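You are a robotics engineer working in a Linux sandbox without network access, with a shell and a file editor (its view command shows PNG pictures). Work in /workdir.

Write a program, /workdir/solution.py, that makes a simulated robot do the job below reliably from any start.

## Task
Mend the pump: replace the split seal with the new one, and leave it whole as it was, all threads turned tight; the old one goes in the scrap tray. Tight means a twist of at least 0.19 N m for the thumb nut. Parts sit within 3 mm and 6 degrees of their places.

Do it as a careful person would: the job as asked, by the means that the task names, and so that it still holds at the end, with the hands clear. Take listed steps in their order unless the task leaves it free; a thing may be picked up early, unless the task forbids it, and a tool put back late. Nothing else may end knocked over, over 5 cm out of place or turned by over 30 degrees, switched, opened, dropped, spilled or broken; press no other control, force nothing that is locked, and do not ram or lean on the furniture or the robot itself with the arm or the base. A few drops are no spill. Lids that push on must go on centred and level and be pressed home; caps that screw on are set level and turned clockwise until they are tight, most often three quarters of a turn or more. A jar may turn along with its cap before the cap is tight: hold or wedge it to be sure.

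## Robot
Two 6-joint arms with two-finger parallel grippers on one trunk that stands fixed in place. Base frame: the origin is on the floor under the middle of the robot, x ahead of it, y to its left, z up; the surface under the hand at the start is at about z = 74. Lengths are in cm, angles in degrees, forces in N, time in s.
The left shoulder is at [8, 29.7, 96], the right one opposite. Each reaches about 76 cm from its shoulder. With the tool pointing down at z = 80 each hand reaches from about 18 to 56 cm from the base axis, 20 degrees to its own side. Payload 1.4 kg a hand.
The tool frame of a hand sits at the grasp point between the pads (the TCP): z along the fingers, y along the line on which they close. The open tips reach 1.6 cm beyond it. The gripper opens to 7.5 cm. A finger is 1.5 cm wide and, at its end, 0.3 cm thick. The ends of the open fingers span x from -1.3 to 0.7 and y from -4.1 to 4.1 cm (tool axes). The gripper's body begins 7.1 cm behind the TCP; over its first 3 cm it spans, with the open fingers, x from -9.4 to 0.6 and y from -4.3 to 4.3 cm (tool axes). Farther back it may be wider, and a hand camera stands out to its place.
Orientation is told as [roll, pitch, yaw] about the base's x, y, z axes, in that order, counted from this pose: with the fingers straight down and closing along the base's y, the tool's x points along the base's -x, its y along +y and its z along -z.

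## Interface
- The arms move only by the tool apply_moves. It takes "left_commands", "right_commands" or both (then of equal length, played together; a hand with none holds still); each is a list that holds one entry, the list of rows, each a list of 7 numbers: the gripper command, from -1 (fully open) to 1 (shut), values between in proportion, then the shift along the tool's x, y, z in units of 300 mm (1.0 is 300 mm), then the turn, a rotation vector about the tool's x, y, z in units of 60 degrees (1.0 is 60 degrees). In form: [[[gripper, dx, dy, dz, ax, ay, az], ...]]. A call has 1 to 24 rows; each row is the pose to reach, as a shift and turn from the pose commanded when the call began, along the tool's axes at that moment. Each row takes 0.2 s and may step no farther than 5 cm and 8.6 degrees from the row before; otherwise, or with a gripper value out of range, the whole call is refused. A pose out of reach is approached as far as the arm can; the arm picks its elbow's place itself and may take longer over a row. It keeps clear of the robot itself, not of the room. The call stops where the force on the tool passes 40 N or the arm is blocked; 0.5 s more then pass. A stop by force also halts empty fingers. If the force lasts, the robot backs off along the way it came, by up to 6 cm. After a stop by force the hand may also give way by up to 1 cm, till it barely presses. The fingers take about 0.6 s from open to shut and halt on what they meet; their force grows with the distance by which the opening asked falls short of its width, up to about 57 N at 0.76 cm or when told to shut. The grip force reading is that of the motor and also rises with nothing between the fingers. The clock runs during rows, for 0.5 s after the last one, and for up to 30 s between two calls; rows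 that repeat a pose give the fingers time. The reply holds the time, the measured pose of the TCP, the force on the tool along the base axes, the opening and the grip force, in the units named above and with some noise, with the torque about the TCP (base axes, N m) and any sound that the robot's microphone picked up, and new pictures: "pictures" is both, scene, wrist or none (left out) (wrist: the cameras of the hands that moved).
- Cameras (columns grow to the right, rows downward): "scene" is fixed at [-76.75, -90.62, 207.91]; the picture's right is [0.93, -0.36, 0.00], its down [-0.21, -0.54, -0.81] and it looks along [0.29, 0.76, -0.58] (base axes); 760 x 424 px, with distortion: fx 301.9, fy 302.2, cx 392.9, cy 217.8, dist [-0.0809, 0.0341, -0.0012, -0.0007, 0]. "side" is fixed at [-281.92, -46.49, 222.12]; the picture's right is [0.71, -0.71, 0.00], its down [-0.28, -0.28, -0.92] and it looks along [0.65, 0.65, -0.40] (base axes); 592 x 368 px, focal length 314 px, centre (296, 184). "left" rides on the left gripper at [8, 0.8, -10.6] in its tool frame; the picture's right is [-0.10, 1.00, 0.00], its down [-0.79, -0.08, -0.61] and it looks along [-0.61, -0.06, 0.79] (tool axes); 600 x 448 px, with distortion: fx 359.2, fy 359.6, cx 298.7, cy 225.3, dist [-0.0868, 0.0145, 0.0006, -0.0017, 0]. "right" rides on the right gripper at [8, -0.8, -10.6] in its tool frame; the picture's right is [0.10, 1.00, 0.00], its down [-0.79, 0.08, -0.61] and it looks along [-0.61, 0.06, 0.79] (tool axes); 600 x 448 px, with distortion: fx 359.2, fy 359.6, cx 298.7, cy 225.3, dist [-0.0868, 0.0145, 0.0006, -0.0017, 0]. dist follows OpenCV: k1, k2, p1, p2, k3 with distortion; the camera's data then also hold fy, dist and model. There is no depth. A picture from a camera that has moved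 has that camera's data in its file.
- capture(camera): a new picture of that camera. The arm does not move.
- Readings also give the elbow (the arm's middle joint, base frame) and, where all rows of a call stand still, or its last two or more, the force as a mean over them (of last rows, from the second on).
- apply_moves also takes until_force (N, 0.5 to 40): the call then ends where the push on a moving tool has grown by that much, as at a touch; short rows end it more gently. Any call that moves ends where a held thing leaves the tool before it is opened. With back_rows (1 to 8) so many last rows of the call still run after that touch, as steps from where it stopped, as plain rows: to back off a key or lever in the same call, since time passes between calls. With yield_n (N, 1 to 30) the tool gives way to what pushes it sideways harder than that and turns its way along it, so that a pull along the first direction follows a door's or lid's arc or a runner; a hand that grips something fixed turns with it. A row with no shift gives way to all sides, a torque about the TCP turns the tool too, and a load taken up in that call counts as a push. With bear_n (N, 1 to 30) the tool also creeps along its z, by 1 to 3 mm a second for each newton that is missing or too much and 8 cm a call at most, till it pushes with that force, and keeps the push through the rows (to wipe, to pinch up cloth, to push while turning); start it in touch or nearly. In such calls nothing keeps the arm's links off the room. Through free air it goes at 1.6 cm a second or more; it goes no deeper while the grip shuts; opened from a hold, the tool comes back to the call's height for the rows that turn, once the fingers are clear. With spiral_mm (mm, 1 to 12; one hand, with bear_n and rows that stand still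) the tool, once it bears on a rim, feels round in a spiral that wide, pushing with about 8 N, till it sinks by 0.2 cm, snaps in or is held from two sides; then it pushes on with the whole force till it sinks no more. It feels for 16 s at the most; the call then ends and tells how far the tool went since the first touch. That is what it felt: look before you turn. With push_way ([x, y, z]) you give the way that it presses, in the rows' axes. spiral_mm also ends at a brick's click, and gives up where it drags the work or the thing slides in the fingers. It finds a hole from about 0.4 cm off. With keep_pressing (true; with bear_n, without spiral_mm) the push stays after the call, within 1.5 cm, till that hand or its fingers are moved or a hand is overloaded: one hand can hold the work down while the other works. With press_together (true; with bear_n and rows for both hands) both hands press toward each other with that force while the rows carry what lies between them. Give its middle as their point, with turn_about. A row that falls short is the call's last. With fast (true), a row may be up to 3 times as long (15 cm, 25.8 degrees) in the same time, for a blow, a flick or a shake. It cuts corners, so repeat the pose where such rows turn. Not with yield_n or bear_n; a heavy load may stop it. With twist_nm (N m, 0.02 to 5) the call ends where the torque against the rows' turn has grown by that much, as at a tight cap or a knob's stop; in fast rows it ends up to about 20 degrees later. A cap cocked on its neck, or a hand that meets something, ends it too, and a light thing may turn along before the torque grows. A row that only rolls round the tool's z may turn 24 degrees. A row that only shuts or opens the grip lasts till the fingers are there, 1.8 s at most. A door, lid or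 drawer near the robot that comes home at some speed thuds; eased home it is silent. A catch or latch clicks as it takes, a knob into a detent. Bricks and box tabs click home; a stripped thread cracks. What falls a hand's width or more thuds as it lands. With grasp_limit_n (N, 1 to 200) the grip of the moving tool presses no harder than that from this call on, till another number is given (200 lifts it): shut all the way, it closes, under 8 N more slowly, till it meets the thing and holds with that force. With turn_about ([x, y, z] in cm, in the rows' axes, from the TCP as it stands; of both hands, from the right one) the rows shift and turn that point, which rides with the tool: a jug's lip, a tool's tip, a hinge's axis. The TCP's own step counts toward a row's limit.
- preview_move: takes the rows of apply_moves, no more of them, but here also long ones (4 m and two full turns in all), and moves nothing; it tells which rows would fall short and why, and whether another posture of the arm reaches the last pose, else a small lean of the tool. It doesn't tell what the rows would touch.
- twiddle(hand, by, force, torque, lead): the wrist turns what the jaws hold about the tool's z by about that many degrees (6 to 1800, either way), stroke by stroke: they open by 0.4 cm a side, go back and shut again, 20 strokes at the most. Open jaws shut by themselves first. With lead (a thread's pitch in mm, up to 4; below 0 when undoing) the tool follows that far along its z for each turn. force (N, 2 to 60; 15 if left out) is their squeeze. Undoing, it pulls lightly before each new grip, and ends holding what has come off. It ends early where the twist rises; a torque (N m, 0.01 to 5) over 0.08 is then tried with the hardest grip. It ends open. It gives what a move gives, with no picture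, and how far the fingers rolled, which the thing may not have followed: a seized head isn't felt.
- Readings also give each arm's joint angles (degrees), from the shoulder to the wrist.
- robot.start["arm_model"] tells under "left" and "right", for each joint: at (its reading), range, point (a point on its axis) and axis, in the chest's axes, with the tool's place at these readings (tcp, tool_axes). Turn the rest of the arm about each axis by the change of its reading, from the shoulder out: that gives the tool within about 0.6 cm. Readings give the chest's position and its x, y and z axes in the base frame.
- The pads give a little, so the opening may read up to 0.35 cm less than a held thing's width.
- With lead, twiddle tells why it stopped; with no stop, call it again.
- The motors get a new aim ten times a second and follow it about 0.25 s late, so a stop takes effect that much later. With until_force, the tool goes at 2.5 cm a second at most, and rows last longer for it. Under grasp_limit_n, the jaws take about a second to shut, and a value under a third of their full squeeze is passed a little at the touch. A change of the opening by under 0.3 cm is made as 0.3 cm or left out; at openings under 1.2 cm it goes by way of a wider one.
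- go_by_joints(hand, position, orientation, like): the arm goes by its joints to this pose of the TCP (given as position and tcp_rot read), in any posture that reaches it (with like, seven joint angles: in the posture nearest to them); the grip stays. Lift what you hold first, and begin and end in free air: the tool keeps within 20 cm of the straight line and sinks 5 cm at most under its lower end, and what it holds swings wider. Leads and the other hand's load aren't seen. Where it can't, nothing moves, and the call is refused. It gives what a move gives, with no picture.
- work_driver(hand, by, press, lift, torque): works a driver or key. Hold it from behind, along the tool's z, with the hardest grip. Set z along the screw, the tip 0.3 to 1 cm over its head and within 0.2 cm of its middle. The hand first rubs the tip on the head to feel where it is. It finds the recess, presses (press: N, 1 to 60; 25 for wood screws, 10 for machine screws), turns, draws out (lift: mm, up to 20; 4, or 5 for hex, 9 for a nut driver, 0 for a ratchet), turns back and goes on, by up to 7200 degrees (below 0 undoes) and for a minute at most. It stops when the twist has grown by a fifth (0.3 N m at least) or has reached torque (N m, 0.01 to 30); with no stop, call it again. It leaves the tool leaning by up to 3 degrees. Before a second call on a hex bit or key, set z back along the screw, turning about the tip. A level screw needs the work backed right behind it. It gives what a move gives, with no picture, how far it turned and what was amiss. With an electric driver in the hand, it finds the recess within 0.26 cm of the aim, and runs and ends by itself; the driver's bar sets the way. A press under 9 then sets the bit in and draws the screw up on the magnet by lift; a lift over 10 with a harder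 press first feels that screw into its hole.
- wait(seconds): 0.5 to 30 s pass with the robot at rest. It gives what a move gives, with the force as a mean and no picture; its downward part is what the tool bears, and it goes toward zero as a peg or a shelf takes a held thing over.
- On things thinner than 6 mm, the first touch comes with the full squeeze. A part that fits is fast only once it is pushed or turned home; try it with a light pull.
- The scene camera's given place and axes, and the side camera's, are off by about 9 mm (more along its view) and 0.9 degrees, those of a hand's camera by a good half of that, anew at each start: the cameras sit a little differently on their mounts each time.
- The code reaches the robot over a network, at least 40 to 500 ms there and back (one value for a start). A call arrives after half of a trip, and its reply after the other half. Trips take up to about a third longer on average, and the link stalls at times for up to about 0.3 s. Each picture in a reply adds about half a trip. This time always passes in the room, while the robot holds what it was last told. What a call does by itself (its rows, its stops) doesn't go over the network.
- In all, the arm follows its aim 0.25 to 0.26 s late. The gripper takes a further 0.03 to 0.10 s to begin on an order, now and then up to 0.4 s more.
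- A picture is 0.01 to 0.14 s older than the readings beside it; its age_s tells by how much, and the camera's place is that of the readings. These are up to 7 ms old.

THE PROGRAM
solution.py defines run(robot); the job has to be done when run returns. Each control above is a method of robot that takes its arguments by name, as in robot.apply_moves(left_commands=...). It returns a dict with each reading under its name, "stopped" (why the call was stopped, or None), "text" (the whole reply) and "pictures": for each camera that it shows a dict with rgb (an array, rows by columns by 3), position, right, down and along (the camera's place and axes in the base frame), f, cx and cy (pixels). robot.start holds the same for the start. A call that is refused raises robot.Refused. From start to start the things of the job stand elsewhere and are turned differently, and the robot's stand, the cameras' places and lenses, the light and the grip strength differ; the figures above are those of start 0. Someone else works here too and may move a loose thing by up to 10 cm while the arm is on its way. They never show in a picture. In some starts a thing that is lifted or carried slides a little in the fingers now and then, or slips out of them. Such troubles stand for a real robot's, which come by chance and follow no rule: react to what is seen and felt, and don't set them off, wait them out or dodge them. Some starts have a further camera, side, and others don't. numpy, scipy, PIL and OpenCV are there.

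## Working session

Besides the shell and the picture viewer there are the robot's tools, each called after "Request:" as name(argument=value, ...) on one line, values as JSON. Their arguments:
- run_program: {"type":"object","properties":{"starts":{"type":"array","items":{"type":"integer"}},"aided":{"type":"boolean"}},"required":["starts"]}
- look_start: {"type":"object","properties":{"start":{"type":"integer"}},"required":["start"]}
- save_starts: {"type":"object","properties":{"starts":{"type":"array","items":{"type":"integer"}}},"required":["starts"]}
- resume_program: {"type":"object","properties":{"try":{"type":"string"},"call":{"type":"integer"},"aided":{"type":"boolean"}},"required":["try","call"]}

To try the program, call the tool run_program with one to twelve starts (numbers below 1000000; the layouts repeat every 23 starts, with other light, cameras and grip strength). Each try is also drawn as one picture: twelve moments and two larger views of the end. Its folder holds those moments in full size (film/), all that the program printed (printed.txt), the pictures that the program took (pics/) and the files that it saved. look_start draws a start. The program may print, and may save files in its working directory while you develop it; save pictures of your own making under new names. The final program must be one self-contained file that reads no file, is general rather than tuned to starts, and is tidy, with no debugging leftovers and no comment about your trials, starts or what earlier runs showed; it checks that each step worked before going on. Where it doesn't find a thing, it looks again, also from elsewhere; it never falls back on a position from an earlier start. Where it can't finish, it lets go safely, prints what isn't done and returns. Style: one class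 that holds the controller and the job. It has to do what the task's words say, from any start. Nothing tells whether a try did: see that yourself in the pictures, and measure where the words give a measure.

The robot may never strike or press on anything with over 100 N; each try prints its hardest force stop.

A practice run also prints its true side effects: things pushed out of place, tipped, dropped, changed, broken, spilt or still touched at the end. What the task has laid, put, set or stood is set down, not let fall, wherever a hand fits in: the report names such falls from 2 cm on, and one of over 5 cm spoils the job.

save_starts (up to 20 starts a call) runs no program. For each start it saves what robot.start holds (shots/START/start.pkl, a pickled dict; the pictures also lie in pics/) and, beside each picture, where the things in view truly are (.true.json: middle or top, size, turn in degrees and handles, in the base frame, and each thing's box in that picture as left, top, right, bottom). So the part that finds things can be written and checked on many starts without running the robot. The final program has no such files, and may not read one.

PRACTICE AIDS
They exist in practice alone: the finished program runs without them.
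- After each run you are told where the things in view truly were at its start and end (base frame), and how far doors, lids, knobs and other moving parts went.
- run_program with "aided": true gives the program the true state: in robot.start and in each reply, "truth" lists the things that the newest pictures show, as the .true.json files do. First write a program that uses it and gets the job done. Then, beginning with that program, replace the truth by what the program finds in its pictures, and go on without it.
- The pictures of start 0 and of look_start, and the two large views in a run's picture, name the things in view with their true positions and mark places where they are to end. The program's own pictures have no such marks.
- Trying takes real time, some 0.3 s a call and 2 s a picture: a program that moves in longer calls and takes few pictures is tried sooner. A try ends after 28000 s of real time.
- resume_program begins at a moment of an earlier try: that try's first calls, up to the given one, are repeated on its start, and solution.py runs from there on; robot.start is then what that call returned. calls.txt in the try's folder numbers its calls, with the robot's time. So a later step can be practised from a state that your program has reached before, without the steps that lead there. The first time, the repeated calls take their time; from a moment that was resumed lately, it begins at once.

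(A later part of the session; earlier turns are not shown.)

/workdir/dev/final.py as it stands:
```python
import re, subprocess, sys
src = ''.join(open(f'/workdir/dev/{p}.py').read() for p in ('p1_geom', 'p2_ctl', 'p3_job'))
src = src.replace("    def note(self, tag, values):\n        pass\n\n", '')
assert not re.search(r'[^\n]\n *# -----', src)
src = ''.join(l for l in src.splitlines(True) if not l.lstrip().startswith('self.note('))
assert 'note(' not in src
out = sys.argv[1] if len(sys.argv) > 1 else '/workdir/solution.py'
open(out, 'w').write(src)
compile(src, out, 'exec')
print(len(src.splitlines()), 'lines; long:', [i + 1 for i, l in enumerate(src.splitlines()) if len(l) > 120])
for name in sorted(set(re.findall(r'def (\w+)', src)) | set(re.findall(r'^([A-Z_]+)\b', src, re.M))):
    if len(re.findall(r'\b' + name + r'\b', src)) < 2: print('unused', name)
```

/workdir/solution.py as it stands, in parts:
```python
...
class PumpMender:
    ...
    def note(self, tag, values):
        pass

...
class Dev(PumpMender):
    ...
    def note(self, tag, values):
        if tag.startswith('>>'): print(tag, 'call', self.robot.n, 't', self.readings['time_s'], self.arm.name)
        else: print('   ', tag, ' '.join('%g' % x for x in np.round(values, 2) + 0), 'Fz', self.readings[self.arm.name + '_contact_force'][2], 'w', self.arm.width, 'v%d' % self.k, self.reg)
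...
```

```bash
cd /workdir && python3 dev/final.py && wc -l solution.py && sed -n 1,330p solution.py
```

```text
1859 lines; long: []
unused __init__
1859 solution.py
"""Replaces the split seal of a dosing pump.

Lengths are in cm and angles in degrees. Poses are 4x4 matrices, and unless said otherwise they are
given in the bench frame: its origin lies on the service board under the pump's axis, z points up, y runs
along the yoke and x away from the robot.
"""
from contextlib import suppress
from itertools import islice, product
from types import SimpleNamespace as Record

import cv2
import numpy as np
from numpy.linalg import inv, norm
from scipy.linalg import block_diag
from scipy.ndimage import maximum_filter1d
from scipy.spatial.transform import Rotation


# ---------------------------------------------------------------- poses

def frame(position=(0, 0, 0), axes=None):
    pose = np.eye(4)
    pose[:3, 3] = position
    if axes is not None:
        pose[:3, :3] = axes
    return pose


def rot(vector):
    return Rotation.from_rotvec(vector, degrees=True).as_matrix()


def attitude(yaw, tilt, roll=0.0):
    """Tool axes with the fingers raised from straight down by tilt, toward the heading yaw."""
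    return Rotation.from_euler('xyz', [roll, -tilt, yaw], degrees=True).as_matrix() @ np.diag([-1.0, 1.0, -1.0])


def carry(pose, points):
    return np.asarray(points) @ pose[:3, :3].T + pose[:3, 3]


def nudged(pose, step):
    """The pose shifted by step[:3] and turned about its own origin by step[3:]."""
    return frame(pose[:3, 3] + step[:3], rot(step[3:]) @ pose[:3, :3])


def gap(to, start):
    """The step that nudges start onto to."""
    turn = Rotation.from_matrix(to[:3, :3] @ start[:3, :3].T).as_rotvec(degrees=True)
    return np.r_[to[:3, 3] - start[:3, 3], turn]


def heading(pose):
    return np.degrees(np.arctan2(-pose[1, 0], -pose[0, 0]))


def between(start, end, share):
    """A tool pose on the way from start to end; the hand turns by the front, as its wrist requires."""
    turn = np.r_[end[:3, 3] - start[:3, 3], 0, 0, heading(end) - heading(start)]
    rest = gap(nudged(end, -turn), start)
    return nudged(nudged(start, share * rest), share * turn)


def raised(pose, height):
    return frame((0, 0, height)) @ pose


def spread(*sigmas):
    return np.diag(np.square(sigmas).astype(float))


def lever(offset, axes=np.eye(3)):
    """The matrix that makes of a step in given axes about one point the step about a point offset from it."""
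    matrix = np.eye(6)
    matrix[:3, 3:] = np.radians(np.cross(np.eye(3), offset)).T
    return matrix @ np.kron(np.eye(2), axes)


def lean(pose):
    return np.degrees(np.arccos(np.clip(pose[2, 2], -1, 1)))


def yaw_of(pose):
    """How far a part that looks the same from both ends is turned."""
    return (np.degrees(np.arctan2(pose[1, 0], pose[0, 0])) + 90) % 180 - 90


def ahead(yaw):
    return rot((0, 0, yaw))[:, 0]


# ---------------------------------------------------------------- arm kinematics

JOINTS = [0, 1, 3, 4, 5, 6]
STIFFNESS = np.array([1.4, 1.4, 1.4, 0.175, 0.175, 0.175])  # N m a degree
# The usual errors of the joints' readings; the last column tilts the hand and leaves the fingertips in place.
JOINT_ERRORS = np.c_[np.diag([0.8, 0.5, 0.5, 1.2, 2, 2.5]), (0, 1.8, -2.2, 3, 0, 0)]


def forward(chain, angles):
    """The tool's pose and its Jacobian (cm and degrees a degree), in the base frame."""
    moved, axes, points = np.eye(4), [], []
    for axis, point, turn in zip(chain.axes, chain.points, Rotation.from_rotvec(
            chain.axes * (angles - chain.at)[:, None], degrees=True).as_matrix()):
        axes.append(moved[:3, :3] @ axis)
        points.append(carry(moved, point))
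        moved = moved @ frame(point - turn @ point, turn)
    tool = moved @ chain.tool
    return tool, np.c_[np.radians(np.cross(axes, tool[:3, 3] - points)), axes].T


def dead_band(chain, angles):
    """How far each joint's command has to lead before it moves; the shoulder's grows with the arm's reach."""
    tool, _ = forward(chain, angles)
    reach = norm((carry(tool, (-4, 0, -14)) - chain.points[0])[:2])
    return np.array([0.22, max(0.35, 0.027 * reach - 0.25), 0.58, 0.6, 0.55, 0.4])


def inverse(chain, pose, seed, margin=0.0):
    """The joint angles that come nearest to a pose in the base frame, and the step by which they miss it."""
    def assess(angles):
        tool, jacobian = forward(chain, angles)
        return angles, gap(pose, tool) * weight, jacobian * weight[:, None]

    low, high = chain.range[:, 0] + margin, chain.range[:, 1] - margin
    weight, damping = np.array([1, 1, 1, 0.1, 0.1, 0.1]), 1e-4
    angles, miss, jacobian = assess(np.clip(seed, low, high))
    for _ in range(40):
        if norm(miss) < 0.002 or damping > 1:
            break
        pull = jacobian.T @ miss
        usable = jacobian * np.where(pull < 0, angles > low, angles < high)
        step = np.linalg.solve(usable.T @ usable + damping * np.eye(6), usable.T @ miss)
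        trial = assess(np.clip(angles + step * 20 / max(20, np.abs(step).max()), low, high))
        if norm(trial[1]) < norm(miss) - 1e-4:
            (angles, miss, jacobian), damping = trial, max(damping / 4, 1e-5)
        else:
            damping *= 10
    return angles, miss / weight


# ---------------------------------------------------------------- shapes

def prism(radius, low, high, half=(0, 0), hole=0.0, at=None, rims=(0, 1), bevel=0.0):
    """An upright cylinder or, with half, a box whose corners are rounded; rims lists the ends that show."""
    return Record(radius=radius, ends=(low, high), half=np.array(half, float), hole=hole,
                  at=np.eye(4) if at is None else at, rims=rims, bevel=bevel)


def segment(start, end):
    """Edge samples along a line. A sample is a row of six: a point and the edge's direction there."""
    start, way = np.array(start, float), np.subtract(end, start)
    count = max(2, round(norm(way) / 0.25))
    return np.c_[start + (np.arange(count)[:, None] + 0.5) / count * way, np.tile(way / norm(way), (count, 1))]


def polyline(points):
    return np.vstack([segment(a, b) for a, b in zip(points, points[1:])])


def contour(radius, height, half=(0, 0)):
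    """Edge samples anticlockwise round a circle or a rounded box."""
    count = 4 * max(2, round(radius * 8))
    angle = (np.arange(count) + 0.5) * 2 * np.pi / count
    (hx, hy), cos, sin = half, np.cos(angle), np.sin(angle)
    edges = [np.c_[radius * cos + np.sign(cos) * hx, radius * sin + np.sign(sin) * hy,
                   np.full(count, height), -sin, cos, np.zeros(count)][:count if radius > 0.3 else 0]]
    for side in (-1, 1) if hy else ():
        x, y = side * (hx + radius), side * (hy + radius)
        edges += [segment((x, -side * hy, height), (x, side * hy, height)),
                  segment((side * hx, y, height), (-side * hx, y, height))]
    return np.vstack(edges)


def silhouette(edges, solid, eye, facing):
    """Moves the samples of a contour to where a bevelled wall stands out; it faces outward (1) or inward (-1)."""
    (low, high), bevel = solid.ends, solid.bevel
    normals, toward = facing * np.c_[edges[:, 4], -edges[:, 3]], eye - edges[:, :3]
    angle = np.degrees(np.arctan2(toward[:, 2], (toward[:, :2] * normals).sum(1)))
    corner = np.digitize(angle, (45, 90, 135) if eye[2] > low else (-135, -90, -45))
    places = edges[:, :2] - normals * np.array([bevel, 0, 0, bevel])[corner, None]
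    edges = np.c_[places, np.array([low, low + bevel, high - bevel, high])[corner], edges[:, 3:]]
    return edges[np.isin(corner // 2, solid.rims)]


def outline(solid, eye):
    """The edge samples of a prism seen from eye: its rims and the two sides of its silhouette."""
    eye, (hx, hy), radius, top = carry(inv(solid.at), eye), solid.half, solid.radius, solid.ends[1]
    if solid.bevel:
        edges = [silhouette(contour(radius, top, solid.half), solid, eye, 1),
                 silhouette(contour(solid.hole, top), solid, eye, -1)]
    else:
        edges = [contour(radius, solid.ends[k], solid.half) for k in solid.rims] + [contour(solid.hole, top)]
    eye = eye[:2]
    corners = np.array([(hx, hy), (hx, -hy), (-hx, hy), (-hx, -hy)]) - eye
    distance = np.maximum(norm(corners, axis=1), radius + 0.01)
    for side in (-1, 1) if solid.ends[1] - solid.ends[0] > 0.2 else ():
        bearing = np.arctan2(corners[:, 1], corners[:, 0]) + side * np.arcsin(radius / distance)
        k = np.argmax(side * np.sin(bearing - np.arctan2(-eye[1], -eye[0])))
        x, y = eye + np.sqrt(distance[k] ** 2 - radius ** 2) * np.array([np.cos(bearing[k]), np.sin(bearing[k])])
        edges.append(segment((x, y, solid.ends[0] + solid.bevel), (x, y, top - solid.bevel)))
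    return carry_edges(solid.at, np.vstack(edges))


def carry_edges(pose, edges):
    return np.c_[carry(pose, edges[:, :3]), edges[:, 3:] @ pose[:3, :3].T]


def placed(shape, pose):
    return [Record(**{**vars(solid), 'at': pose @ solid.at}) for solid in shape]


def hidden(points, eye, solid):
    """Which of the points the prism hides from eye."""
    into = inv(solid.at)
    start = carry(into, points)
    ray = carry(into, eye) - start + 1e-9
    half = solid.half + solid.radius * (0.7 if solid.half[1] else 1) - 0.02
    a, b = (np.r_[-half, solid.ends[0] + 0.02] - start) / ray, (np.r_[half, solid.ends[1] - 0.02] - start) / ray
    enter, leave = np.maximum(np.minimum(a, b).max(1), 0), np.minimum(np.maximum(a, b).min(1), 1)

    def off_axis(share):
        return norm(start[:, :2] + share[:, None] * ray[:, :2], axis=1)

    blocked = (enter < leave) & (np.maximum(off_axis(enter), off_axis(leave)) > solid.hole + solid.bevel + 0.02)
    if solid.half[1]:
        return blocked
    nearest = -(start[:, :2] * ray[:, :2]).sum(1) / (ray[:, :2] ** 2).sum(1)
    return blocked & (off_axis(np.clip(nearest, enter, np.maximum(enter, leave))) < solid.radius - solid.bevel - 0.02)


def seen_edges(shape, eye, others=()):
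    edges = np.vstack([outline(solid, eye) for solid in shape])
    for solid in [*shape, *others]:
        edges = edges[~hidden(edges[:, :3], eye, solid)]
    return edges


BOARD = np.array([16.0, 34.0])  # from the pump to the board's edges; the leaflet rises behind the far one
TABLE = np.array([(-28, -40), (22, 62)])  # the corners of the open space in which a lost part may lie
STUD_Y, STUD_TOP = 4.5, 14.0
BLOCK = [prism(0.1, 0.3, 3.18, (3.4, 5.5)), prism(1.75, 3.2, 5.0, rims=(1,), bevel=0.15),
         prism(0.01, -0.03, 0.0, (1.0, 3.0), at=frame((-3.61, 0, 1.7), rot((0, -90, 0))), rims=(1,))]
for _side in (-1, 1):
    _port = frame((0, 0, 1.75), rot((-90 * _side, 0, 0)))
    BLOCK += [prism(0.39, 3.2, STUD_TOP, at=frame((0, _side * STUD_Y, 0)), bevel=0.13),
              prism(0.4, 4.99, 5.0, at=frame((0, _side * 0.75, 0)), rims=(1,)),
              prism(0.58, 5.7, 7.45, at=_port, rims=()), prism(1.22, 7.45, 7.78, at=_port)]
SEAL = [prism(2.6, 0, 1.0, hole=1.8, bevel=0.1)]
# How a seal may come to rest round a stud: flat on the block, or with one side on the spigot.
STUD_RESTS = [frame((x, side * y, z), rot((-side * tilt, 0, 0)))
              for side in (-1, 1) for x in (-0.8, 0, 0.8) for y, z, tilt in ((5.2, 3.2, 0), (3.8, 4.2, 23))]
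YOKE = [prism(0.8, 0, 1.0, (0.9, 5.1), bevel=0.08), prism(1.15, 0.99, 1.0, rims=(1,)),
        *(prism(0.43, 0.99, 1.0, at=frame((0, y, 0)), rims=(1,)) for y in (-STUD_Y, STUD_Y))]
NUT = [prism(0.9, 0, 0.5, rims=(0,)), prism(1.35, 0.5, 1.6, bevel=0.1), prism(0.41, 0, 1.6)]
NUT_RIMS = [prism(1.3, 0.52, 1.58)]  # glints blur them, but they tell which way a nut lies
# How a nut may come to rest: upright, upside down, on its rim, or on its rim and its boss.
NUT_RESTS = [np.eye(4), frame((0, 0, 1.6), rot((180, 0, 0))),
             *(frame(axes=rot((0, 0, yaw))) @ frame((x, 0, z), rot((0, tilt, 0)))
               for x, z, tilt in ((-1.05, 1.27, 90), (-0.78, 0.66, 47)) for yaw in range(0, 360, 30))]
TRAY = [prism(0.8, 0, 2.8, (4.2, 4.7))]
BARREL = [prism(2.29, 0, 6.4), prism(2.28, 6.4, 7.4), prism(1.05, 7.4, 8.2, rims=()),  # cylinder, guide bush
          prism(0.6, 8.2, 11.2, rims=(1,), bevel=0.2)]  # the piston's rod


def rim_points(shape):
    return np.vstack([carry(solid.at, contour(solid.radius, end, solid.half)[::3, :3])
                      for solid in shape for end in solid.ends])


def distances(points, solid):
    """How far the points are beside the prism, and how far above it."""
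    reach = np.abs(solid.at[:3, :3]) @ np.r_[solid.half + solid.radius, np.ptp(solid.ends) / 2]
    middle = carry(solid.at, (0, 0, np.mean(solid.ends)))
    if solid.at[2, 2] > 0.9:
        aside = norm(np.maximum(np.abs(carry(inv(solid.at), points)[:, :2]) - solid.half, 0), axis=1) - solid.radius
    else:
        aside = norm(np.maximum(np.abs(points - middle)[:, :2] - reach[:2], 0), axis=1)
    return aside, points[:, 2] - middle[2] - reach[2]


def clearance(points, shape):
    """How near the points come to a shape when they are lowered straight from above."""
    return min(np.maximum(*distances(points, solid)).min() for solid in shape)


def shortfall(points, shape, room):
    """How far the points have to rise to pass a shape with some room."""
    spaces = (distances(points, solid) for solid in shape)
    return max(np.max(room - above[aside < room], initial=0) for aside, above in spaces)


def ground(point):
    """The height of what lies under a point: the board, or the table round it."""
    return 0.0 if all(np.abs(point[:2]) < BOARD) else -0.8


# The two edges of a finger that show against the background, in the tool frame with the jaws shut.
FINGER_INNER = np.array([(0.55, 0.02, 1.58), (-0.35, 0.02, 1.58), (-0.95, 0.02, 1.12), (-1.49, 0.03, 0.57),
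                         (-2.41, 0.06, -0.55), (-3.35, 0.115, -1.66), (-4.6, 0.2, -3.0)])
FINGER_OUTER = np.array([(0.62, 0.3, 1.42), (0.62, 0.54, 0.11), (0.62, 0.72, -0.92), (0.62, 0.9, -1.47),
                         (0.62, 1.28, -2.38), (0.62, 1.76, -3.53), (0.62, 2.18, -4.51), (0.55, 2.41, -5.04)])
FINGER_ROOT = np.array([(0.45, 2.55, -5.5), (0.5, 2.6, -7.5), (0.5, 0, -8), (-7, 0, -5.5)])


def fingers(points, width):
    return [(points + (0, width / 2, 0)) * (1, side, 1) for side in (-1, 1)]


def hand_points(width):
    """Points on the underside of the fingers, the gripper's body, the camera and the wrist; no stud fits between."""
    rim = polyline(np.vstack([FINGER_OUTER[::-1], FINGER_INNER, [(-8.8, 0, -5.3)]]))[::2, :3] * (1, 0, 1)
    thickness = np.interp(rim[:, 2], (-5.3, -2, 0, 1.6), (2.5, 1.1, 0.55, 0.3))
    finger = np.vstack([rim + np.outer(thickness * share, (0, 1, 0)) for share in (0, 0.5, 1)])
    body = [(x, y, -6.3) for x in np.linspace(-9.4, 0.6, 17) for y in np.linspace(-4.3, 4.3, 15)]
    camera = [(x, y, -10.6 + 0.77 * (x - 8)) for x in np.linspace(6, 10, 8) for y in np.linspace(-3, 3, 11)]
    strut = segment((0.6, 0, -10), (6, 0, -11))[::2, :3]
    return np.vstack([*fingers(finger, width), body, camera, strut, contour(5, -14)[::4, :3] - (4.4, 0, 0)])


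# ---------------------------------------------------------------- pictures

# Hue, its tolerance and the least saturation, on OpenCV's scales.
COLOURS = {'orange': (15, 10, 85), 'blue': (109, 10, 160), 'red': (177, 8, 120)}


def picture_pose(picture):
    axes = Rotation.from_matrix(np.c_[picture['right'], picture['down'], picture['along']])
    return frame(picture['position'], axes.as_matrix())
```

```bash
cd /workdir && sed -n 556,900p solution.py
```

```text
    peaks = (score >= cv2.dilate(score, np.ones((13, 13)))) & (score > 1.8) & (norm(seen, axis=-1) < 50)
    peaks = np.pad(peaks[12:-12, 12:-12], 12) & (grid[..., 0] < BOARD[0])
    return [np.array([x, y, ground((x, y))]) for x, y, _ in grid[peaks][np.argsort(-score[peaks])]]


# ---------------------------------------------------------------- the job

WORKPLACE = (41.0, 12.0, 74.8)  # where the search for the pump begins, at the height of the board
OPEN = 7.5
PITCH, THREAD = 0.125, 0.75  # a nut's rise in one turn, and until it is free
TIGHT = 0.38  # N m as read, of which about 0.05 is the wrist's friction
STROKE = 1.8  # how far the piston may rise before the cylinder comes along
SPIGOT_TOP, ROD_TOP = 5.0, 15.4
TILT = 20  # of the fingers from the vertical, so that the gripper's body clears the pump
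SEAL_HOLD, SEAL_SQUEEZE = 4.85, 4.5  # the openings that hold a seal nearly round, and that hold it firmly
ASKEW = 18  # a seal that leans more than this lies across the spigot and cannot be pressed level
SEAL_TILT, SEAL_Y = 22.5, -0.5  # with this tilt and the pads this far ahead the hand passes both studs
PAD = np.array([-0.1, 0, 0.95])  # the middle of the pads' ends, in the tool frame
TIP = np.array([0.55, 0, 1.58])  # the fingers' lowest corner
TOPPLED = 20  # a part that leans more than this does not stand
STEEPEST = (-35, 42)  # the tilts at which the gripper's body and its camera just clear the board
ATTEMPTS = 10  # at each step of the job
ELBOW_UP = np.array([0, 30, 90, 50, 90, 0.0])


class Setback(Exception):
    """A step went wrong in a way that another attempt may mend."""


def make_part(name, shape, seat=(0, 0, 0), width=0.0, pad=0.0, spot=(0, 0), weight=0.0, colour=None, place='pump'):
    """A part that is width wide where the pads take it, pad above its foot, and is laid aside near spot.

    Its place is 'pump' (seated), 'loose' (on the pump, not seated), 'hand', 'board', 'tray' or None (unknown).
    """
    return Record(name=name, shape=shape, seat=frame(seat), pose=frame(seat), width=width, pad=pad, spot=spot,
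                  weight=weight, colour=colour, place=place)


def round_stud(part, pose=None):
    """Whether a part is a seal that lies round a stud, or has been taken from there."""
    _, y, z = (part.pose if pose is None else pose)[:3, 3]
    return part.shape is SEAL and abs(y) > 2.8 and z > 2.4


def span(part, pose=None):
    """How wide a part is between the pads. A seal round a stud is taken by its wall, where it does not give."""
    return 0.8 if round_stud(part, pose) else part.width


def gape(part, pose=None):
    """The opening with which the jaws go round a part that is to be picked up."""
    return 2.3 if round_stud(part, pose) else min(OPEN, part.width + 2.2)


def waypoint(angles, opening=None, push=0.0):
    """Joint angles, the jaws' opening, and an upward force through the pads (N)."""
    return Record(angles=angles, opening=opening, push=push)


def grasp_at(point, yaw, tilt=TILT):
    return frame(point, attitude(yaw, tilt)) @ frame(-PAD)


class PumpMender:
    """Drives the arms, keeps track of where the hands and the parts are, and mends the pump."""

    def __init__(self, robot):
        self.robot, self.readings = robot, robot.start
        self.arms = {name: self.make_arm(name) for name in ('left', 'right')}
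        self.arm = self.arms['right']
        self.bench, self.jolts, self.examined = frame(WORKPLACE), 0, []
        self.nuts = [make_part(f'{name} nut', NUT, (0, side * STUD_Y, 12.6), 2.6, 1.1, (-9, 24 + 3 * side))
                     for name, side in (('left', 1), ('right', -1))]
        self.yoke = make_part('yoke', YOKE, (0, 0, 11.6), 3.3, 1.0, (1, 17), 0.4)
        self.barrel = make_part('cylinder', BARREL, (0, 0, 4.2), 1.2, 10.1, (-8, 13), 2.8)
        self.old_seal = make_part('old seal', SEAL, (0, 0, 3.2), 5.1, 0.95, (-10, -8), colour='orange')
        self.new_seal = make_part('new seal', SEAL, (0, 0, 3.2), 5.1, 0.95, (-2, -14), colour='blue', place=None)
        self.tray = make_part('scrap tray', TRAY, colour='red', place=None)
        self.parts = [*self.nuts, self.yoke, self.barrel, self.old_seal, self.new_seal, self.tray]

    def make_arm(self, name):
        model, chest = self.readings['arm_model'][name], np.array(self.readings['chest position'])
        axes = np.array(model['axis'])[JOINTS]
        tool = frame(chest + model['tcp'], Rotation.from_matrix(np.transpose(model['tool_axes'])).as_matrix())
        chain = Record(at=np.array(model['at'])[JOINTS], range=np.array(model['range'])[JOINTS], tool=tool,
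                       points=chest + np.array(model['point'])[JOINTS], axes=axes / norm(axes, axis=1)[:, None])
        chain.range[2, 0] = 20  # the elbow is kept bent
        arm = Record(name=name, motors=chain, chain=chain, angles=chain.at, load=np.zeros(6), doubt=np.full(6, 0.2),
                     travel=0.0, sightings=[], opening=OPEN, held=None, grip=None, match=0.0, burden=0.0)
        self.update(arm)
        arm.command = arm.angles
        arm.given_mount = arm.mount = inv(arm.read) @ picture_pose(self.readings['pictures'][name])
        return arm

    # ------------------------------------------------------------ where the hand is

    def update(self, arm):
        """Takes in an arm's newest readings. motors is the robot's own model of it, and chain the corrected one."""
        roll, pitch, yaw = self.readings[f'{arm.name}_tcp_rot']
        read = frame(self.readings[f'{arm.name}_position'], attitude(yaw, -pitch, roll))
        angles, _ = inverse(arm.motors, read, np.array(self.readings[f'{arm.name}_joint angles'])[JOINTS], -20)
        arm.travel += norm(angles - arm.angles)
        arm.read = forward(arm.chain, angles)[0] @ inv(forward(arm.motors, angles)[0]) @ read
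        arm.angles, arm.width = angles, self.readings[f'{arm.name}_gripper_width']

    def set_zeros(self, tool):
        """Corrects the arm's model by the joint errors that best explain how the hand is seen to be turned."""
        arm = self.arm
        sources = forward(arm.chain, arm.angles)[1] @ JOINT_ERRORS
        cov = sources @ sources.T + spread(10, 10, 0.7, 0.5, 0.5, 2.5)
        zeros = JOINT_ERRORS @ sources.T @ np.linalg.solve(cov, gap(self.bench @ tool, arm.read))
        arm.chain = Record(**{**vars(arm.chain), 'at': arm.chain.at - zeros})
        self.update(arm)

    def error_sources(self, arm, angles):
        """How each lasting error (bench, joint zeros, camera mount) at its usual size shifts the tool."""
        tool, jacobian = forward(arm.chain, angles)
        return np.hstack([lever(tool[:3, 3] - self.bench[:3, 3]) * (1, 1, 0.5, 0.2, 0.2, 2),
                          jacobian * (0.5, 0.7, 0.7, 2, 2, 2), 0.4 * lever((0, 0, 0), tool[:3, :3])[:, 3:]])

    def error(self, arm, angles):
        """The step from the read to the true tool pose and its covariance, in the base frame.

        It is a regression on the sightings of the pump, in which near postures and recent ones count most.
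        The pump stands loose, so each jolt may have slid it a little, and the bench frame with it.
        """
        older = sorted(arm.sightings[:-2], key=lambda s: norm(s.angles - angles) + 0.01 * (arm.travel - s.travel))
        known = arm.sightings[-2:] + older[:12]
        jolts = np.array([self.jolts, *(s.jolts for s in known)])
        postures = np.array([angles, *(s.angles for s in known)])
        travels = np.array([arm.travel + norm(angles - arm.angles), *(s.travel for s in known)])
        sources = np.vstack([self.error_sources(arm, angles), *(s.sources for s in known)])
        near = np.exp(-0.5 * (norm(postures[:, None] - postures, axis=2) / 25) ** 2)
        recent = np.exp(-np.abs(travels[:, None] - travels) / 8)
        slides = sources[:, [0, 1, 5]] * (0.06, 0.06, 0.3)
        cov = (sources @ sources.T + slides @ slides.T * np.kron(np.minimum.outer(jolts, jolts), np.ones((6, 6)))
               + np.kron(near, spread(0.12, 0.12, 0.12, 0.35, 0.35, 0.35))
               + np.kron(recent, spread(0.05, 0.05, 0.05, 0.15, 0.15, 0.15)))
        if not known:
            return np.zeros(6), cov
        gain = np.linalg.solve(cov[6:, 6:] + block_diag(*(s.noise for s in known)), cov[6:, :6]).T
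        return gain @ np.concatenate([s.step for s in known]), cov[:6, :6] - gain @ cov[6:, :6]

    def tool(self):
        """The true pose of the working hand."""
        return inv(self.bench) @ nudged(self.arm.read, self.error(self.arm, self.arm.angles)[0])

    def pad(self):
        return carry(self.tool(), PAD)

    def held_pose(self):
        return self.tool() @ self.arm.grip

    def aim(self, goal, exact=True):
        """The joint angles that have to be read for the hand to truly be at goal."""
        arm, goal = self.arm, self.bench @ goal
        angles, _ = inverse(arm.chain, goal, ELBOW_UP, 1.5)
        angles, miss = inverse(arm.chain, nudged(goal, -self.error(arm, angles)[0]), angles, 1.5)
        if norm(miss[:3]) > 0.6 and exact or norm(miss[:3]) > 3 or norm(miss[3:]) > (8 if exact else 25):
            raise Setback('a pose is out of reach')
        return angles

    def reaches(self, goal, arm=None, bend=28):
        """Whether an arm gets to a pose with its elbow bent that much or more, clear of its limits and the body."""
        arm, goal = arm or self.arm, self.bench @ goal
        angles, miss = inverse(arm.chain, goal, ELBOW_UP, 5)
        if norm(miss) < 10:
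            angles, miss = inverse(arm.chain, nudged(goal, -self.error(arm, angles)[0]), angles, 5)
        x, y, _ = carry(goal, [(8, 0, -10.6), (-4.4, 0, -22)]).T  # camera and wrist
        clear_of_body = all(np.hypot(x, y) > 26) and all((x > 11) | (np.abs(y) > 42))
        return norm(miss) < 0.1 and bend < angles[2] < 137 and clear_of_body

    def bearing(self, point, arm=None):
        """The heading from an arm's shoulder to a point."""
        x, y = point[:2] - carry(inv(self.bench), (arm or self.arm).chain.points[0])[:2]
        return np.degrees(np.arctan2(y, x))

    # ------------------------------------------------------------ moving

    def follow(self, path, touching=False, **options):
        """Plays a path of waypoints with the working arm and tells whether it got through.

        A joint stays put until its command is a dead band away from it, so the command leads each joint by
        that much the way it is to go. The joints are springs, so a push is made by leading them further.
        """
        arm, longest = self.arm, (14, 25) if options.get('fast') else (4.8, 8.4)
        target = arm.angles + arm.load
        lead, run, rows = np.zeros(6), np.zeros(6), []
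        last = start = forward(arm.motors, arm.command)[0]
        for point in path:
            tool, jacobian = forward(arm.chain, point.angles)
            rise = (lever(tool[:3, :3] @ PAD) @ jacobian)[2]
            arm.load = np.degrees(rise) / 100 * (point.push + arm.burden) / STIFFNESS
            change, target = point.angles + arm.load - target, point.angles + arm.load
            run = np.where(np.abs(change) > 0.02, np.where(run * change > 0, run, 0) + change, run)
            lead = np.clip(lead + 14 * change, -1, 1)
            arm.command = np.clip(target + lead * dead_band(arm.chain, point.angles), *arm.chain.range.T)
            arm.opening = arm.opening if point.opening is None else point.opening
            step = gap(forward(arm.motors, arm.command)[0], last)
            count = 1 + int(max(norm(step[:3]) / longest[0], norm(step[3:]) / longest[1]))
            for _ in range(count):
                last = nudged(last, step / count)
                rows.append((last, arm.opening))
        before = arm.angles
        for first in range(0, len(rows), 24):
            shifts = [(gap(inv(start) @ pose, np.eye(4)), opening) for pose, opening in rows[first:first + 24]]
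            if not self.send([[1 - 2 * opening / OPEN, *(shift / (30, 30, 30, 60, 60, 60)).round(6).tolist()]
                              for shift, opening in shifts], options):
                return False
            start = rows[first:first + 24][-1][0]
        arm.doubt = arm.doubt + 3e-4 * norm(arm.angles - before)
        if not touching:
            self.learn_sag(run)
        return True

    def send(self, rows, options):
        """Makes one call. An early end is a setback, unless the fingers merely came off what they had touched."""
        arm = self.arm
        try:
            self.readings = self.robot.apply_moves(**{f'{arm.name}_commands': [rows]}, pictures='none', **options)
            reason = self.readings['stopped'] or 'out of reach' in self.readings['text'] and 'a pose was out of reach'
        except self.robot.Refused as refusal:
            reason = f'a move was refused: {refusal}'
        self.update(arm)
        if reason:
            arm.command, arm.load, arm.doubt = arm.angles, np.zeros(6), np.ones(6)
            self.jolts += 4
        if arm.held and arm.width < 0.75 * span(arm.held) - 0.1:
            self.lose_held()
        if reason and (arm.held or 'left the tool' not in reason):
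            raise Setback(reason)
        return not reason

    def lose_held(self):
        arm, part = self.arm, self.arm.held
        part.pose, part.place, arm.held, arm.burden = self.held_pose(), None, None, 0.0
        raise Setback(f'the {part.name} slipped out of the fingers')

    def learn_sag(self, run):
        """In free air a joint that has just run far lies a dead band behind its command; the rest is sag."""
        arm = self.arm
        band, sliding = dead_band(arm.chain, arm.angles), np.abs(run) > 1
        slack, gain = arm.command - arm.load - arm.angles, sliding * arm.doubt / (arm.doubt + 0.04)
        slack = slack - gain * (slack - np.sign(run) * band)
        arm.command = arm.angles + arm.load + np.clip(slack, -band - 0.5, band + 0.5)
        arm.doubt = (1 - gain) * arm.doubt

    def move(self, *goals, pace=3.0, touching=False, **how):
        """Goes through the goals in straight lines, by pace cm a row; all but the last may be missed a little."""
        chain, path, angles = self.arm.chain, [], self.arm.angles
        for goal in goals:
            last, end = forward(chain, angles)[0], forward(chain, self.aim(goal, goal is goals[-1]))[0]
            step = 2 * gap(between(last, end, 0.5), last)
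            count = 1 + int(max(norm(step[:3]) / pace, norm(step[3:]) / min(7, 5 * pace)))
            for k in range(1, count + 1):
                angles, _ = inverse(chain, between(last, end, k / count), angles, 1.5)
                path.append(waypoint(angles, **how))
        if not self.follow(path + path[-1:], touching):
            self.move(goals[-1], pace=pace, touching=touching, **how)

    def rise(self, height, pace=1.5, touching=False):
        """Lifts the hand straight up, or as nearly as it reaches."""
        angles = self.aim(raised(self.tool(), height), False)
        read = forward(self.arm.chain, angles)[0]
        self.move(inv(self.bench) @ nudged(read, self.error(self.arm, angles)[0]), pace=pace, touching=touching)

    def press(self, goal, force):
        """Pushes down on what the hand touches at goal."""
        self.follow([waypoint(self.aim(goal), push=-force)] * 3, touching=True)

    def flow(self, point):
        """How each joint shifts a point of the tool and turns the tool, for a degree."""
        tool, jacobian = forward(self.arm.chain, self.arm.angles)
        return lever((0, 0, 0), self.bench[:3, :3].T) @ lever(tool[:3, :3] @ point) @ jacobian

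    def by_shoulder(self, rise, point=PAD):
        """Joint angles that raise a point of the tool. One joint alone follows a known arc, whatever its friction."""
        return self.arm.angles + np.eye(6)[1] * rise / self.flow(point)[2, 1]

    def by_wrist(self, shift, turn=0.0, point=PAD):
        """Joint angles that shift a point of the tool sideways and turn it. The wrist makes the finest steps."""
        return self.arm.angles + np.r_[0, 0, 0, np.linalg.solve(self.flow(point)[[0, 1, 5], 3:], np.r_[shift, turn])]

    def trim(self, angles):
        """Makes a fine step in free air; what the joints miss it by is put down to sag."""
        self.follow([waypoint(angles)] * 2, touching=True)
        self.arm.command = self.arm.command - np.clip(0.5 * (angles - self.arm.angles), -0.3, 0.3)

    def set_jaws(self, opening):
        self.follow([waypoint(self.arm.angles, opening)] * 2, touching=True)

    def travel(self, goal, **how):
        """Goes to a pose over whatever stands in the way. A held part is carried low, so that it cannot fall far."""
        here, arm = self.tool(), self.arm
        step = 2 * gap(between(here, goal, 0.5), here)
        if norm(step[:2]) < 1.2 and norm(step[3:]) < 8:
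            return self.move(goal, pace=2, **how)
        legs = 1 + int(max(norm(step[:2]) / 3.6, norm(step[3:]) / 13))
        course = [between(here, goal, share) for share in np.linspace(0, 1, 3 * legs + 1)]
        points = hand_points(max(arm.width, how.get('opening', 0)))
        if arm.held:
            points = np.vstack([points, carry(arm.grip, rim_points(arm.held.shape))])
            course = [raised(pose, min(here[2, 3], goal[2, 3]) - pose[2, 3]) for pose in course]
        obstacles, heights = BLOCK + self.shapes('pump', 'loose', 'board'), np.array(course)[:, 2, 3]
        rises = np.array([shortfall(carry(pose, points), obstacles, 1.8) for pose in course])
        tops = maximum_filter1d(np.where(rises > 0, heights + rises, 0), 7)
        tops = np.minimum(np.maximum.accumulate(tops), np.maximum.accumulate(tops[::-1])[::-1])
        return self.move(*map(raised, course[::3], np.maximum(tops - heights, 0)[::3]), goal, pace=4, **how)

    def park(self):
        """Lifts the working hand and draws it back to its own side."""
        side = 1 if self.arm.name == 'left' else -1
        self.travel(inv(self.bench) @ frame((27, 37 * side, 99), attitude(0, 10)))

    def use(self, arm):
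        """Hands the work over to an arm."""
        if arm is not self.arm:
            self.park()
            self.arm = arm
            self.find_pump()

    # ------------------------------------------------------------ seeing

    def shapes(self, *places, but=None):
        return [solid for part in self.parts if part.place in places and part is not but
                for solid in placed(part.shape, part.pose)]

    def shape_of(self, part):
        """A part's shape; the jaws narrow a seal along its y."""
        squashed = part is self.arm.held and part.shape is SEAL and 3 < self.arm.width < 5.02
        return placed(SEAL, np.diag([1, self.arm.width / 5.2, 1, 1])) if squashed else part.shape

    def held_shape(self):
        return placed(self.shape_of(self.arm.held), self.held_pose()) if self.arm.held else []

    def others(self, part):
        """Everything that may hide a part."""
        held = [] if part is self.arm.held else self.held_shape()
        return BLOCK + self.shapes('pump', 'loose', 'board', but=part) + held

    def snapshot(self):
        """Takes a picture. The first good one with open jaws tells where the camera sits on the hand."""
        arm = self.arm
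        view = make_view(self.robot.capture(camera=arm.name)['pictures'][arm.name])
        if arm.mount is arm.given_mount:
```

```bash
cd /workdir && sed -n 900,1185p solution.py
```

```text
        if arm.mount is arm.given_mount:
            mount, quality = fit_mount(view, arm.given_mount, arm.width)
            arm.mount = mount if quality > 0.7 else arm.mount
        mask_hand(view, arm.mount, arm.width)
        view.pose = self.tool() @ arm.mount
        return view

    def look(self, at_pump=False):
        """Takes a picture and, where it shows the pump, learns from it where the hand truly is."""
        view = self.snapshot()
        if not at_pump:
            self.register(view)
        if not at_pump or self.register(view, least=60, quality=0.33):
            return view
        self.jolts += 10
        if not self.register(view, 6):
            # Under load the arm bends and the pump tips, which holds for this picture only.
            fit = self.fit_shape(view, BLOCK + self.shapes('pump'), np.eye(4), spread(0.4, 0.4, 0.3, 2, 2, 2),
                                 self.shapes('loose', 'board') + self.held_shape())
            if fit.count >= 150:
                if fit.quality < 0.35:
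                    raise Setback('the pump is not where it was')
                view.pose = inv(fit.pose) @ view.pose
        return view

    def register(self, view, doubt=2, least=150, quality=0.38, guess=None):
        """Fits the pump's model to a picture; with that many edge points and that quality, it is a sighting."""
        arm, tool = self.arm, self.bench @ (self.tool() if guess is None else guess)
        shape, others = BLOCK + self.shapes('pump'), self.shapes('loose', 'board') + self.held_shape()
        prior = doubt * self.error(arm, arm.angles)[1]
        fit = fit_edges(view, lambda eye: seen_edges(shape, eye, others),
                        lambda step: inv(nudged(tool, step) @ arm.mount) @ self.bench, prior)
        if fit.count < least or fit.quality < quality:
            return False
        noise = inv(inv(fit.cov) - 0.99 * inv(prior))
        step = gap(nudged(tool, noise @ inv(fit.cov) @ fit.step), arm.read)
        arm.sightings.append(Record(angles=arm.angles, travel=arm.travel, jolts=self.jolts, step=step, noise=noise,
                                    sources=self.error_sources(arm, arm.angles)))
        view.pose = self.tool() @ arm.mount
        return True

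    def fit_shape(self, view, shape, pose, prior, others=(), face=None):
        """Fits a shape near pose; the fit gets the pose found. face is the colour of a seal's upper face."""
        def trust(step):
            if face is None:
                return 1.0
            points = carry(nudged(pose, step) @ shape[0].at, contour(2.2, 1.0)[:, :3])
            for solid in others:
                points = points[~hidden(points, view.pose[:3, 3], solid)]
            return min(1.0, colour_share(view, face, points) / 0.8)

        near = placed(others, inv(pose))
        fit = fit_edges(view, lambda eye: seen_edges(shape, eye, near),
                        lambda step: inv(view.pose) @ nudged(pose, step), prior, trust)
        fit.pose = nudged(pose, fit.step)
        return fit

    def fit_part(self, view, part, pose, prior):
        face = part.colour if part.shape is SEAL else None
        return self.fit_shape(view, self.shape_of(part), pose, prior, self.others(part), face)

    def with_stroke(self, rise):
        """How the cylinder hangs below the hand if the held piston has risen that far in it."""
        grip = self.arm.grip
        return grip @ frame((0, 0, carry(inv(grip), PAD)[2] - self.barrel.pad - rise))

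    def look_at_held(self, at_pump=False):
        """Looks how the held part sits in the fingers and returns its pose."""
        def fit_near(grip, *sigmas):
            pose = tool @ grip
            about_pads = lever(pose[:3, 3] - carry(tool, PAD), tool[:3, :3])
            return self.fit_part(view, part, pose, about_pads @ spread(*sigmas) @ about_pads.T)

        view, arm, part = self.look(at_pump), self.arm, self.arm.held
        tool = view.pose @ inv(arm.mount)
        fit = fit_near(arm.grip, 0.12, 0.08, 0.12, 1.5, 2.5, 1.5)
        if part is self.barrel:
            fit = max(fit, *(fit_near(self.with_stroke(rise), 0.12, 0.08, 0.25, 1.5, 2.5, 1.5)
                             for rise in np.linspace(0, STROKE, 4)), key=lambda fit: fit.quality)
        if fit.quality < arm.match - 0.08:
            for turn in (0, -20, 20, -40, 40) if part.shape is SEAL else (0, -15, 15):
                other = fit_near(frame(PAD, rot((0, turn, 0))) @ frame(-PAD) @ arm.grip, 0.5, 0.1, 0.5, 2, 7, 2)
                fit = other if other.quality > fit.quality + 0.06 else fit
        if part.shape is SEAL and fit.quality < 0.2:
            self.lose_held()
        if fit.quality > 0.3:
            arm.grip, arm.match = inv(tool) @ fit.pose, (arm.match + fit.quality) / 2
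        return tool @ arm.grip

    def height_on_pump(self, part, height, doubt=0.25):
        """Looks how high a part sits on its stud or spigot, expecting it at about height. A seal may lie cocked."""
        def merit(fit):
            sunk = is_seal and carry(fit.pose, contour(2.6, 0)[:, :3])[:, 2].min() < part.seat[2, 3] - 0.2
            return fit.quality - 0.15 * sunk

        view, is_seal = self.look(True), part.shape is SEAL
        guess, prior = frame((*part.seat[:2, 3], height)), spread(0.08, 0.08, doubt, *[2 + 3 * is_seal] * 2, 1)
        guesses = [guess]
        if is_seal:
            guesses += [part.seat, *(raised(guess, rise) @ frame(axes=rot((tilt, 0, 0)))
                                     for rise, tilt in ((0, 10), (0, -10), (-0.6, 0), (-0.6, 10), (-0.6, -10)))]
        fit = max((self.fit_part(view, part, pose, prior) for pose in guesses), key=merit)
        if fit.quality > 0.35 + 0.1 * is_seal:
            part.pose = fit.pose if is_seal else raised(guess, fit.step[2])
        else:
            part.place = None
            if not self.spot_on_pump(part, view, 0.42):
                raise Setback(f'the {part.name} is not seen on the pump')
        return part.pose[2, 3]

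    def locate(self, part, view, doubt):
        """Looks for a part on the board, about doubt from where it was."""
        prior = spread(doubt, doubt, min(doubt, 0.4), 0.7, 0.7, 10 * doubt)
        fit = self.fit_part(view, part, part.pose, prior)
        if fit.quality < 0.5:
            poses = [raised(part.pose, rise) for rise in (-doubt, doubt)]
            poses += [part.pose @ frame(axes=rot((0, 0, 90)))] * (part is self.tray)
            fit = max(fit, *(self.fit_part(view, part, pose, prior) for pose in poses), key=lambda fit: fit.quality)
        if fit.quality < (0.38 if lean(part.pose) < TOPPLED else 0.25) or fit.count < 25:
            part.place = None
            raise Setback(f'the {part.name} is not where it was')
        part.pose = nudged(part.pose, gap(fit.pose, part.pose) * (1, 1, 1, 0, 0, 1))

    def views_of(self, point, near=False):
        """Takes pictures of a point from several sides, and then, unless from near by, of the board and the table."""
        def usable(pose):
            return not shortfall(carry(pose, hand_points(OPEN)), obstacles, 1.8) and self.reaches(pose)

        rest = sorted(np.mgrid[-24:9:16, -24:41:16].reshape(2, -1).T, key=lambda other: norm(other - point[:2]))
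        sides = [(point, turn) for turn in (0, -45, 45, -80)]
        sides += [(other, turn) for turn in (0, -50) for other in rest if not near]
        obstacles = BLOCK + self.shapes('pump', 'loose', 'board')
        for target, turn in sides:
            yaw = self.bearing(target) + turn
            poses = (grasp_at((*target[:2], height) - back * height * ahead(yaw), yaw, tilt)
                     for height in ((5, 11, 22) if near else [22])
                     for back, tilt in ((0.5, TILT), (0.77, TILT), (1.05, TILT), (0.1, 0), (-0.23, -12)))
            pose = next(filter(usable, poses), None)
            if pose is not None:
                self.travel(pose, **({} if self.arm.held else {'opening': OPEN}))
                yield self.snapshot()

    def spot_pump(self, view, colour):
        """The hand's pose about the pump, as a picture shows it, or None. At first the hand may be turned far off."""
        camera, shape, best = view.pose, BLOCK + self.shapes('pump'), (0.48, None)
        turns = sorted(product((0, -5, 5, -10, 10, -15, 15), (0, -6, 6)), key=norm)
        for pitch, roll in turns if colour and not self.arm.sightings else turns[:1]:
            view.pose = camera @ frame(axes=rot((pitch, 0, roll)))
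            poses = places_by_colour(view, colour, 3.8, (0, -10, 10)) if colour else \
                places_by_edges(view, shape, (0, -12, 12, -24, 24), [])
            for pose in (pose for pose in poses if norm(pose[:2, 3]) < 45):
                fit = self.fit_shape(view, shape, pose, spread(1, 1, 0.7, 2, 2, 3))
                if fit.count > 250 and fit.quality > best[0]:
                    best = (fit.quality, inv(fit.pose) @ view.pose @ inv(self.arm.mount))
            if best[0] > 0.55:
                break
        return best[1]

    def find_pump(self):
        """Looks for the pump and, unless it stands where it stood, sets the bench frame by it."""
        arm, known = self.arm, any(arm.sightings for arm in self.arms.values())
        colour = next((part.colour for part in self.parts if part.colour and part.place == 'pump'), None)
        for count, view in enumerate(self.views_of(np.zeros(2))):
            if arm.mount is arm.given_mount and count < 3:
                continue
            if arm.sightings and self.register(view, 5):
                return
            tool = self.spot_pump(view, colour if count < 5 else None)
            if tool is None:
                continue
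            if not arm.sightings:
                self.set_zeros(tool)
            pump = self.tool() @ inv(tool)
            if arm.sightings or not known or norm(pump[:2, 3]) > 4:
                shift = frame(carry(pump, (0, 0, 4)) * (1, 1, 0), rot((0, 0, yaw_of(pump))))
                self.bench = self.bench @ shift
                for part in self.parts:
                    if part.place not in ('pump', 'loose'):
                        part.pose = inv(shift) @ part.pose
            if self.register(view, guess=tool):
                return
        raise Setback('the pump was not found')

    def find(self, part):
        """Looks for a part, first where it was seen last. What looks like it is checked from other sides."""
        for view in self.views_of(part.pose[:2, 3]):
            self.register(view, 4)
            if self.spot_on_pump(part, view) or self.spot_in_tray(part, view):
                return
            if part.shape is NUT:
                self.examine(part, places_by_contrast(view, self.others(part)))
            elif self.spot_on_board(part, view):
                self.confirm(part, view)
            if part.place:
                return
        self.examined.clear()
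        raise Setback(f'the {part.name} was not found')

    def confirm(self, part, first):
        """Checks from another side that a part lies where a first picture has shown it."""
        for view in islice(self.views_of(part.pose[:2, 3]), 8):
            if norm(view.pose[:3, 3] - first.pose[:3, 3]) > 6:
                self.register(view, 4)
                part.place = 'board'
                with suppress(Setback):
                    return self.locate(part, view, 0.8)
        part.place = None

    def examine(self, nut, points):
        """Looks closely, from up to three sides, whether a nut lies at the first untried point, and which way up."""
        def score(fits):
            heads = np.array([carry(fit.pose, (0, 0, 1)) for fit in fits])
            scatter = norm(heads - heads.mean(0), axis=1).mean()
            return np.mean([fit.quality * min(1, fit.count / 120) for fit in fits]) - 0.12 * scatter

        points = [point for point in points if sum(norm(point - other) < 2.5 for other in self.examined) < 2]
        if not points:
            return
        self.examined.append(points[0])
        table, prior, others = [], spread(0.8, 0.8, 0.4, 1, 1, 10), self.others(nut)
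        for view in self.views_of(points[0], near=True):
            self.register(view, 4)
            fits = [self.fit_shape(view, NUT + NUT_RIMS, frame(points[0]) @ rest, prior, others) for rest in NUT_RESTS]
            if fits[0].count > 90:
                table.append(fits)
            if len(table) == 3:
                break
        fits = max(zip(*table), key=score, default=None)
        if fits and score(fits) > 0.3:
            pose = max(fits, key=lambda fit: score([fit])).pose
            if clearance(pose[None, :3, 3], others) > 0.2:
                nut.pose, nut.place = pose, 'board'

    def spot_in_tray(self, part, view):
        """Looks whether the old seal, once it has been replaced, lies in the scrap tray."""
        if part is self.old_seal and self.tray.place and self.new_seal.place == 'pump':
            fit = self.fit_part(view, self.tray, self.tray.pose, spread(1, 1, 0.4, 0.7, 0.7, 5))
            inside = carry(fit.pose, np.mgrid[-4:4:17j, -4:4:17j, 1.4:2].reshape(3, -1).T)
            if fit.quality > 0.38 and fit.count > 60 and colour_share(view, part.colour, inside) > 0.05:
                part.place = 'tray'
        return part.place is not None

    def spot_on_board(self, part, view):
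        """Looks for a part by its colour or, if it has none, by its edges. A seal may also lie round a stud."""
        others = self.others(part)
        yaws = range(0, 180, 12 if part is self.yoke else 30 if part is self.tray else 180)
        poses = places_by_colour(view, part.colour, part.shape[0].ends[1] / 2, yaws) if part.colour else \
            places_by_edges(view, part.shape, yaws, others)
        poses = [pose for pose in poses if np.all((TABLE[0] < pose[:2, 3]) & (pose[:2, 3] < TABLE[1]))
                 and clearance(pose[None, :3, 3], others) > 0.8]
        fits = [self.fit_part(view, part, pose, spread(0.8, 0.8, 0.5, 1, 1, 8)) for pose in poses]
        if part.shape is SEAL:
            fits += [self.fit_part(view, part, pose, spread(0.5, 0.5, 0.2, 3, 3, 1)) for pose in STUD_RESTS]
        best = max((fit for fit in fits if fit.count > 50), key=lambda fit: fit.quality, default=None)
        if best and best.quality > 0.48:
            flat = frame(best.pose[:3, 3], rot((0, 0, yaw_of(best.pose))))
            part.pose, part.place = flat if lean(best.pose) < 12 else best.pose, 'board'
        return part.place is not None

    def spot_on_pump(self, part, view, least=0.5):
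        """Looks whether a lost part has dropped onto its stud or spigot; a seal may lie askew across the spigot."""
        near = part.shape is SEAL or norm(part.pose[:2, 3] - part.seat[:2, 3]) < 4
        if part is self.tray or not near or part is self.new_seal and self.old_seal.place in ('pump', 'loose'):
            return False
        fits = [self.fit_part(view, part, raised(part.seat, rise), spread(0.1, 0.1, 0.4, 3, 3, 1))
                for rise in (0, 0.8, 1.6, 2.4)]
        if part.shape is SEAL:
            poses = [frame(aside * ahead(yaw) + (0, 0, 4.9), rot(tilt * ahead(yaw + 90))) @ frame((0, 0, -0.5))
                     for aside, tilt in ((0.2, 20), (0.7, 29), (1.2, 29)) for yaw in range(0, 360, 45)]
            poses += [part.pose] * bool(norm(part.pose[:3, 3] - (0, 0, 4.4)) < 2)
            fits += [self.fit_part(view, part, pose, spread(0.3, 0.3, 0.3, 6, 6, 1)) for pose in poses]
        best = max(fits, key=lambda fit: fit.quality * (fit.count > 60))
        if best.quality > least and best.count > 60:
            part.pose, part.place = best.pose, 'loose'
        return part.place is not None

    # ------------------------------------------------------------ taking from the board and setting down

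    def grasp_for(self, part, pose, yaw, tilt):
        """The pose that takes a part: a seal so that it fits between the studs, the yoke so that it hides little."""
        offset = ahead(yaw) * (0.3 if part.shape is SEAL else -0.5 if part is self.yoke else 0)
        if round_stud(part, pose):
            off_stud = pose[:3, 3] - (0, np.copysign(STUD_Y, pose[1, 3]), 0)
            offset = 0.6 * ahead(yaw) + ahead(yaw + 90) * np.copysign(2.1, ahead(yaw + 90) @ off_stud)
        higher_by = 0.55 if lean(pose) > 135 else 0
        return grasp_at(carry(pose, (0, 0, part.pad)) + offset + (0, 0, higher_by), yaw, tilt)
```

```bash
cd /workdir && for k in 1 2 3; do cp dev/p${k}_[gcj]*.py dev/p${k}_v13.py; done; cp solution.py dev/final_b.py; grep -c "note(" solution.py; df -h /workdir | tail -1
```

```text
0
/dev/vda        252G  8.5G   73G  11% /
```

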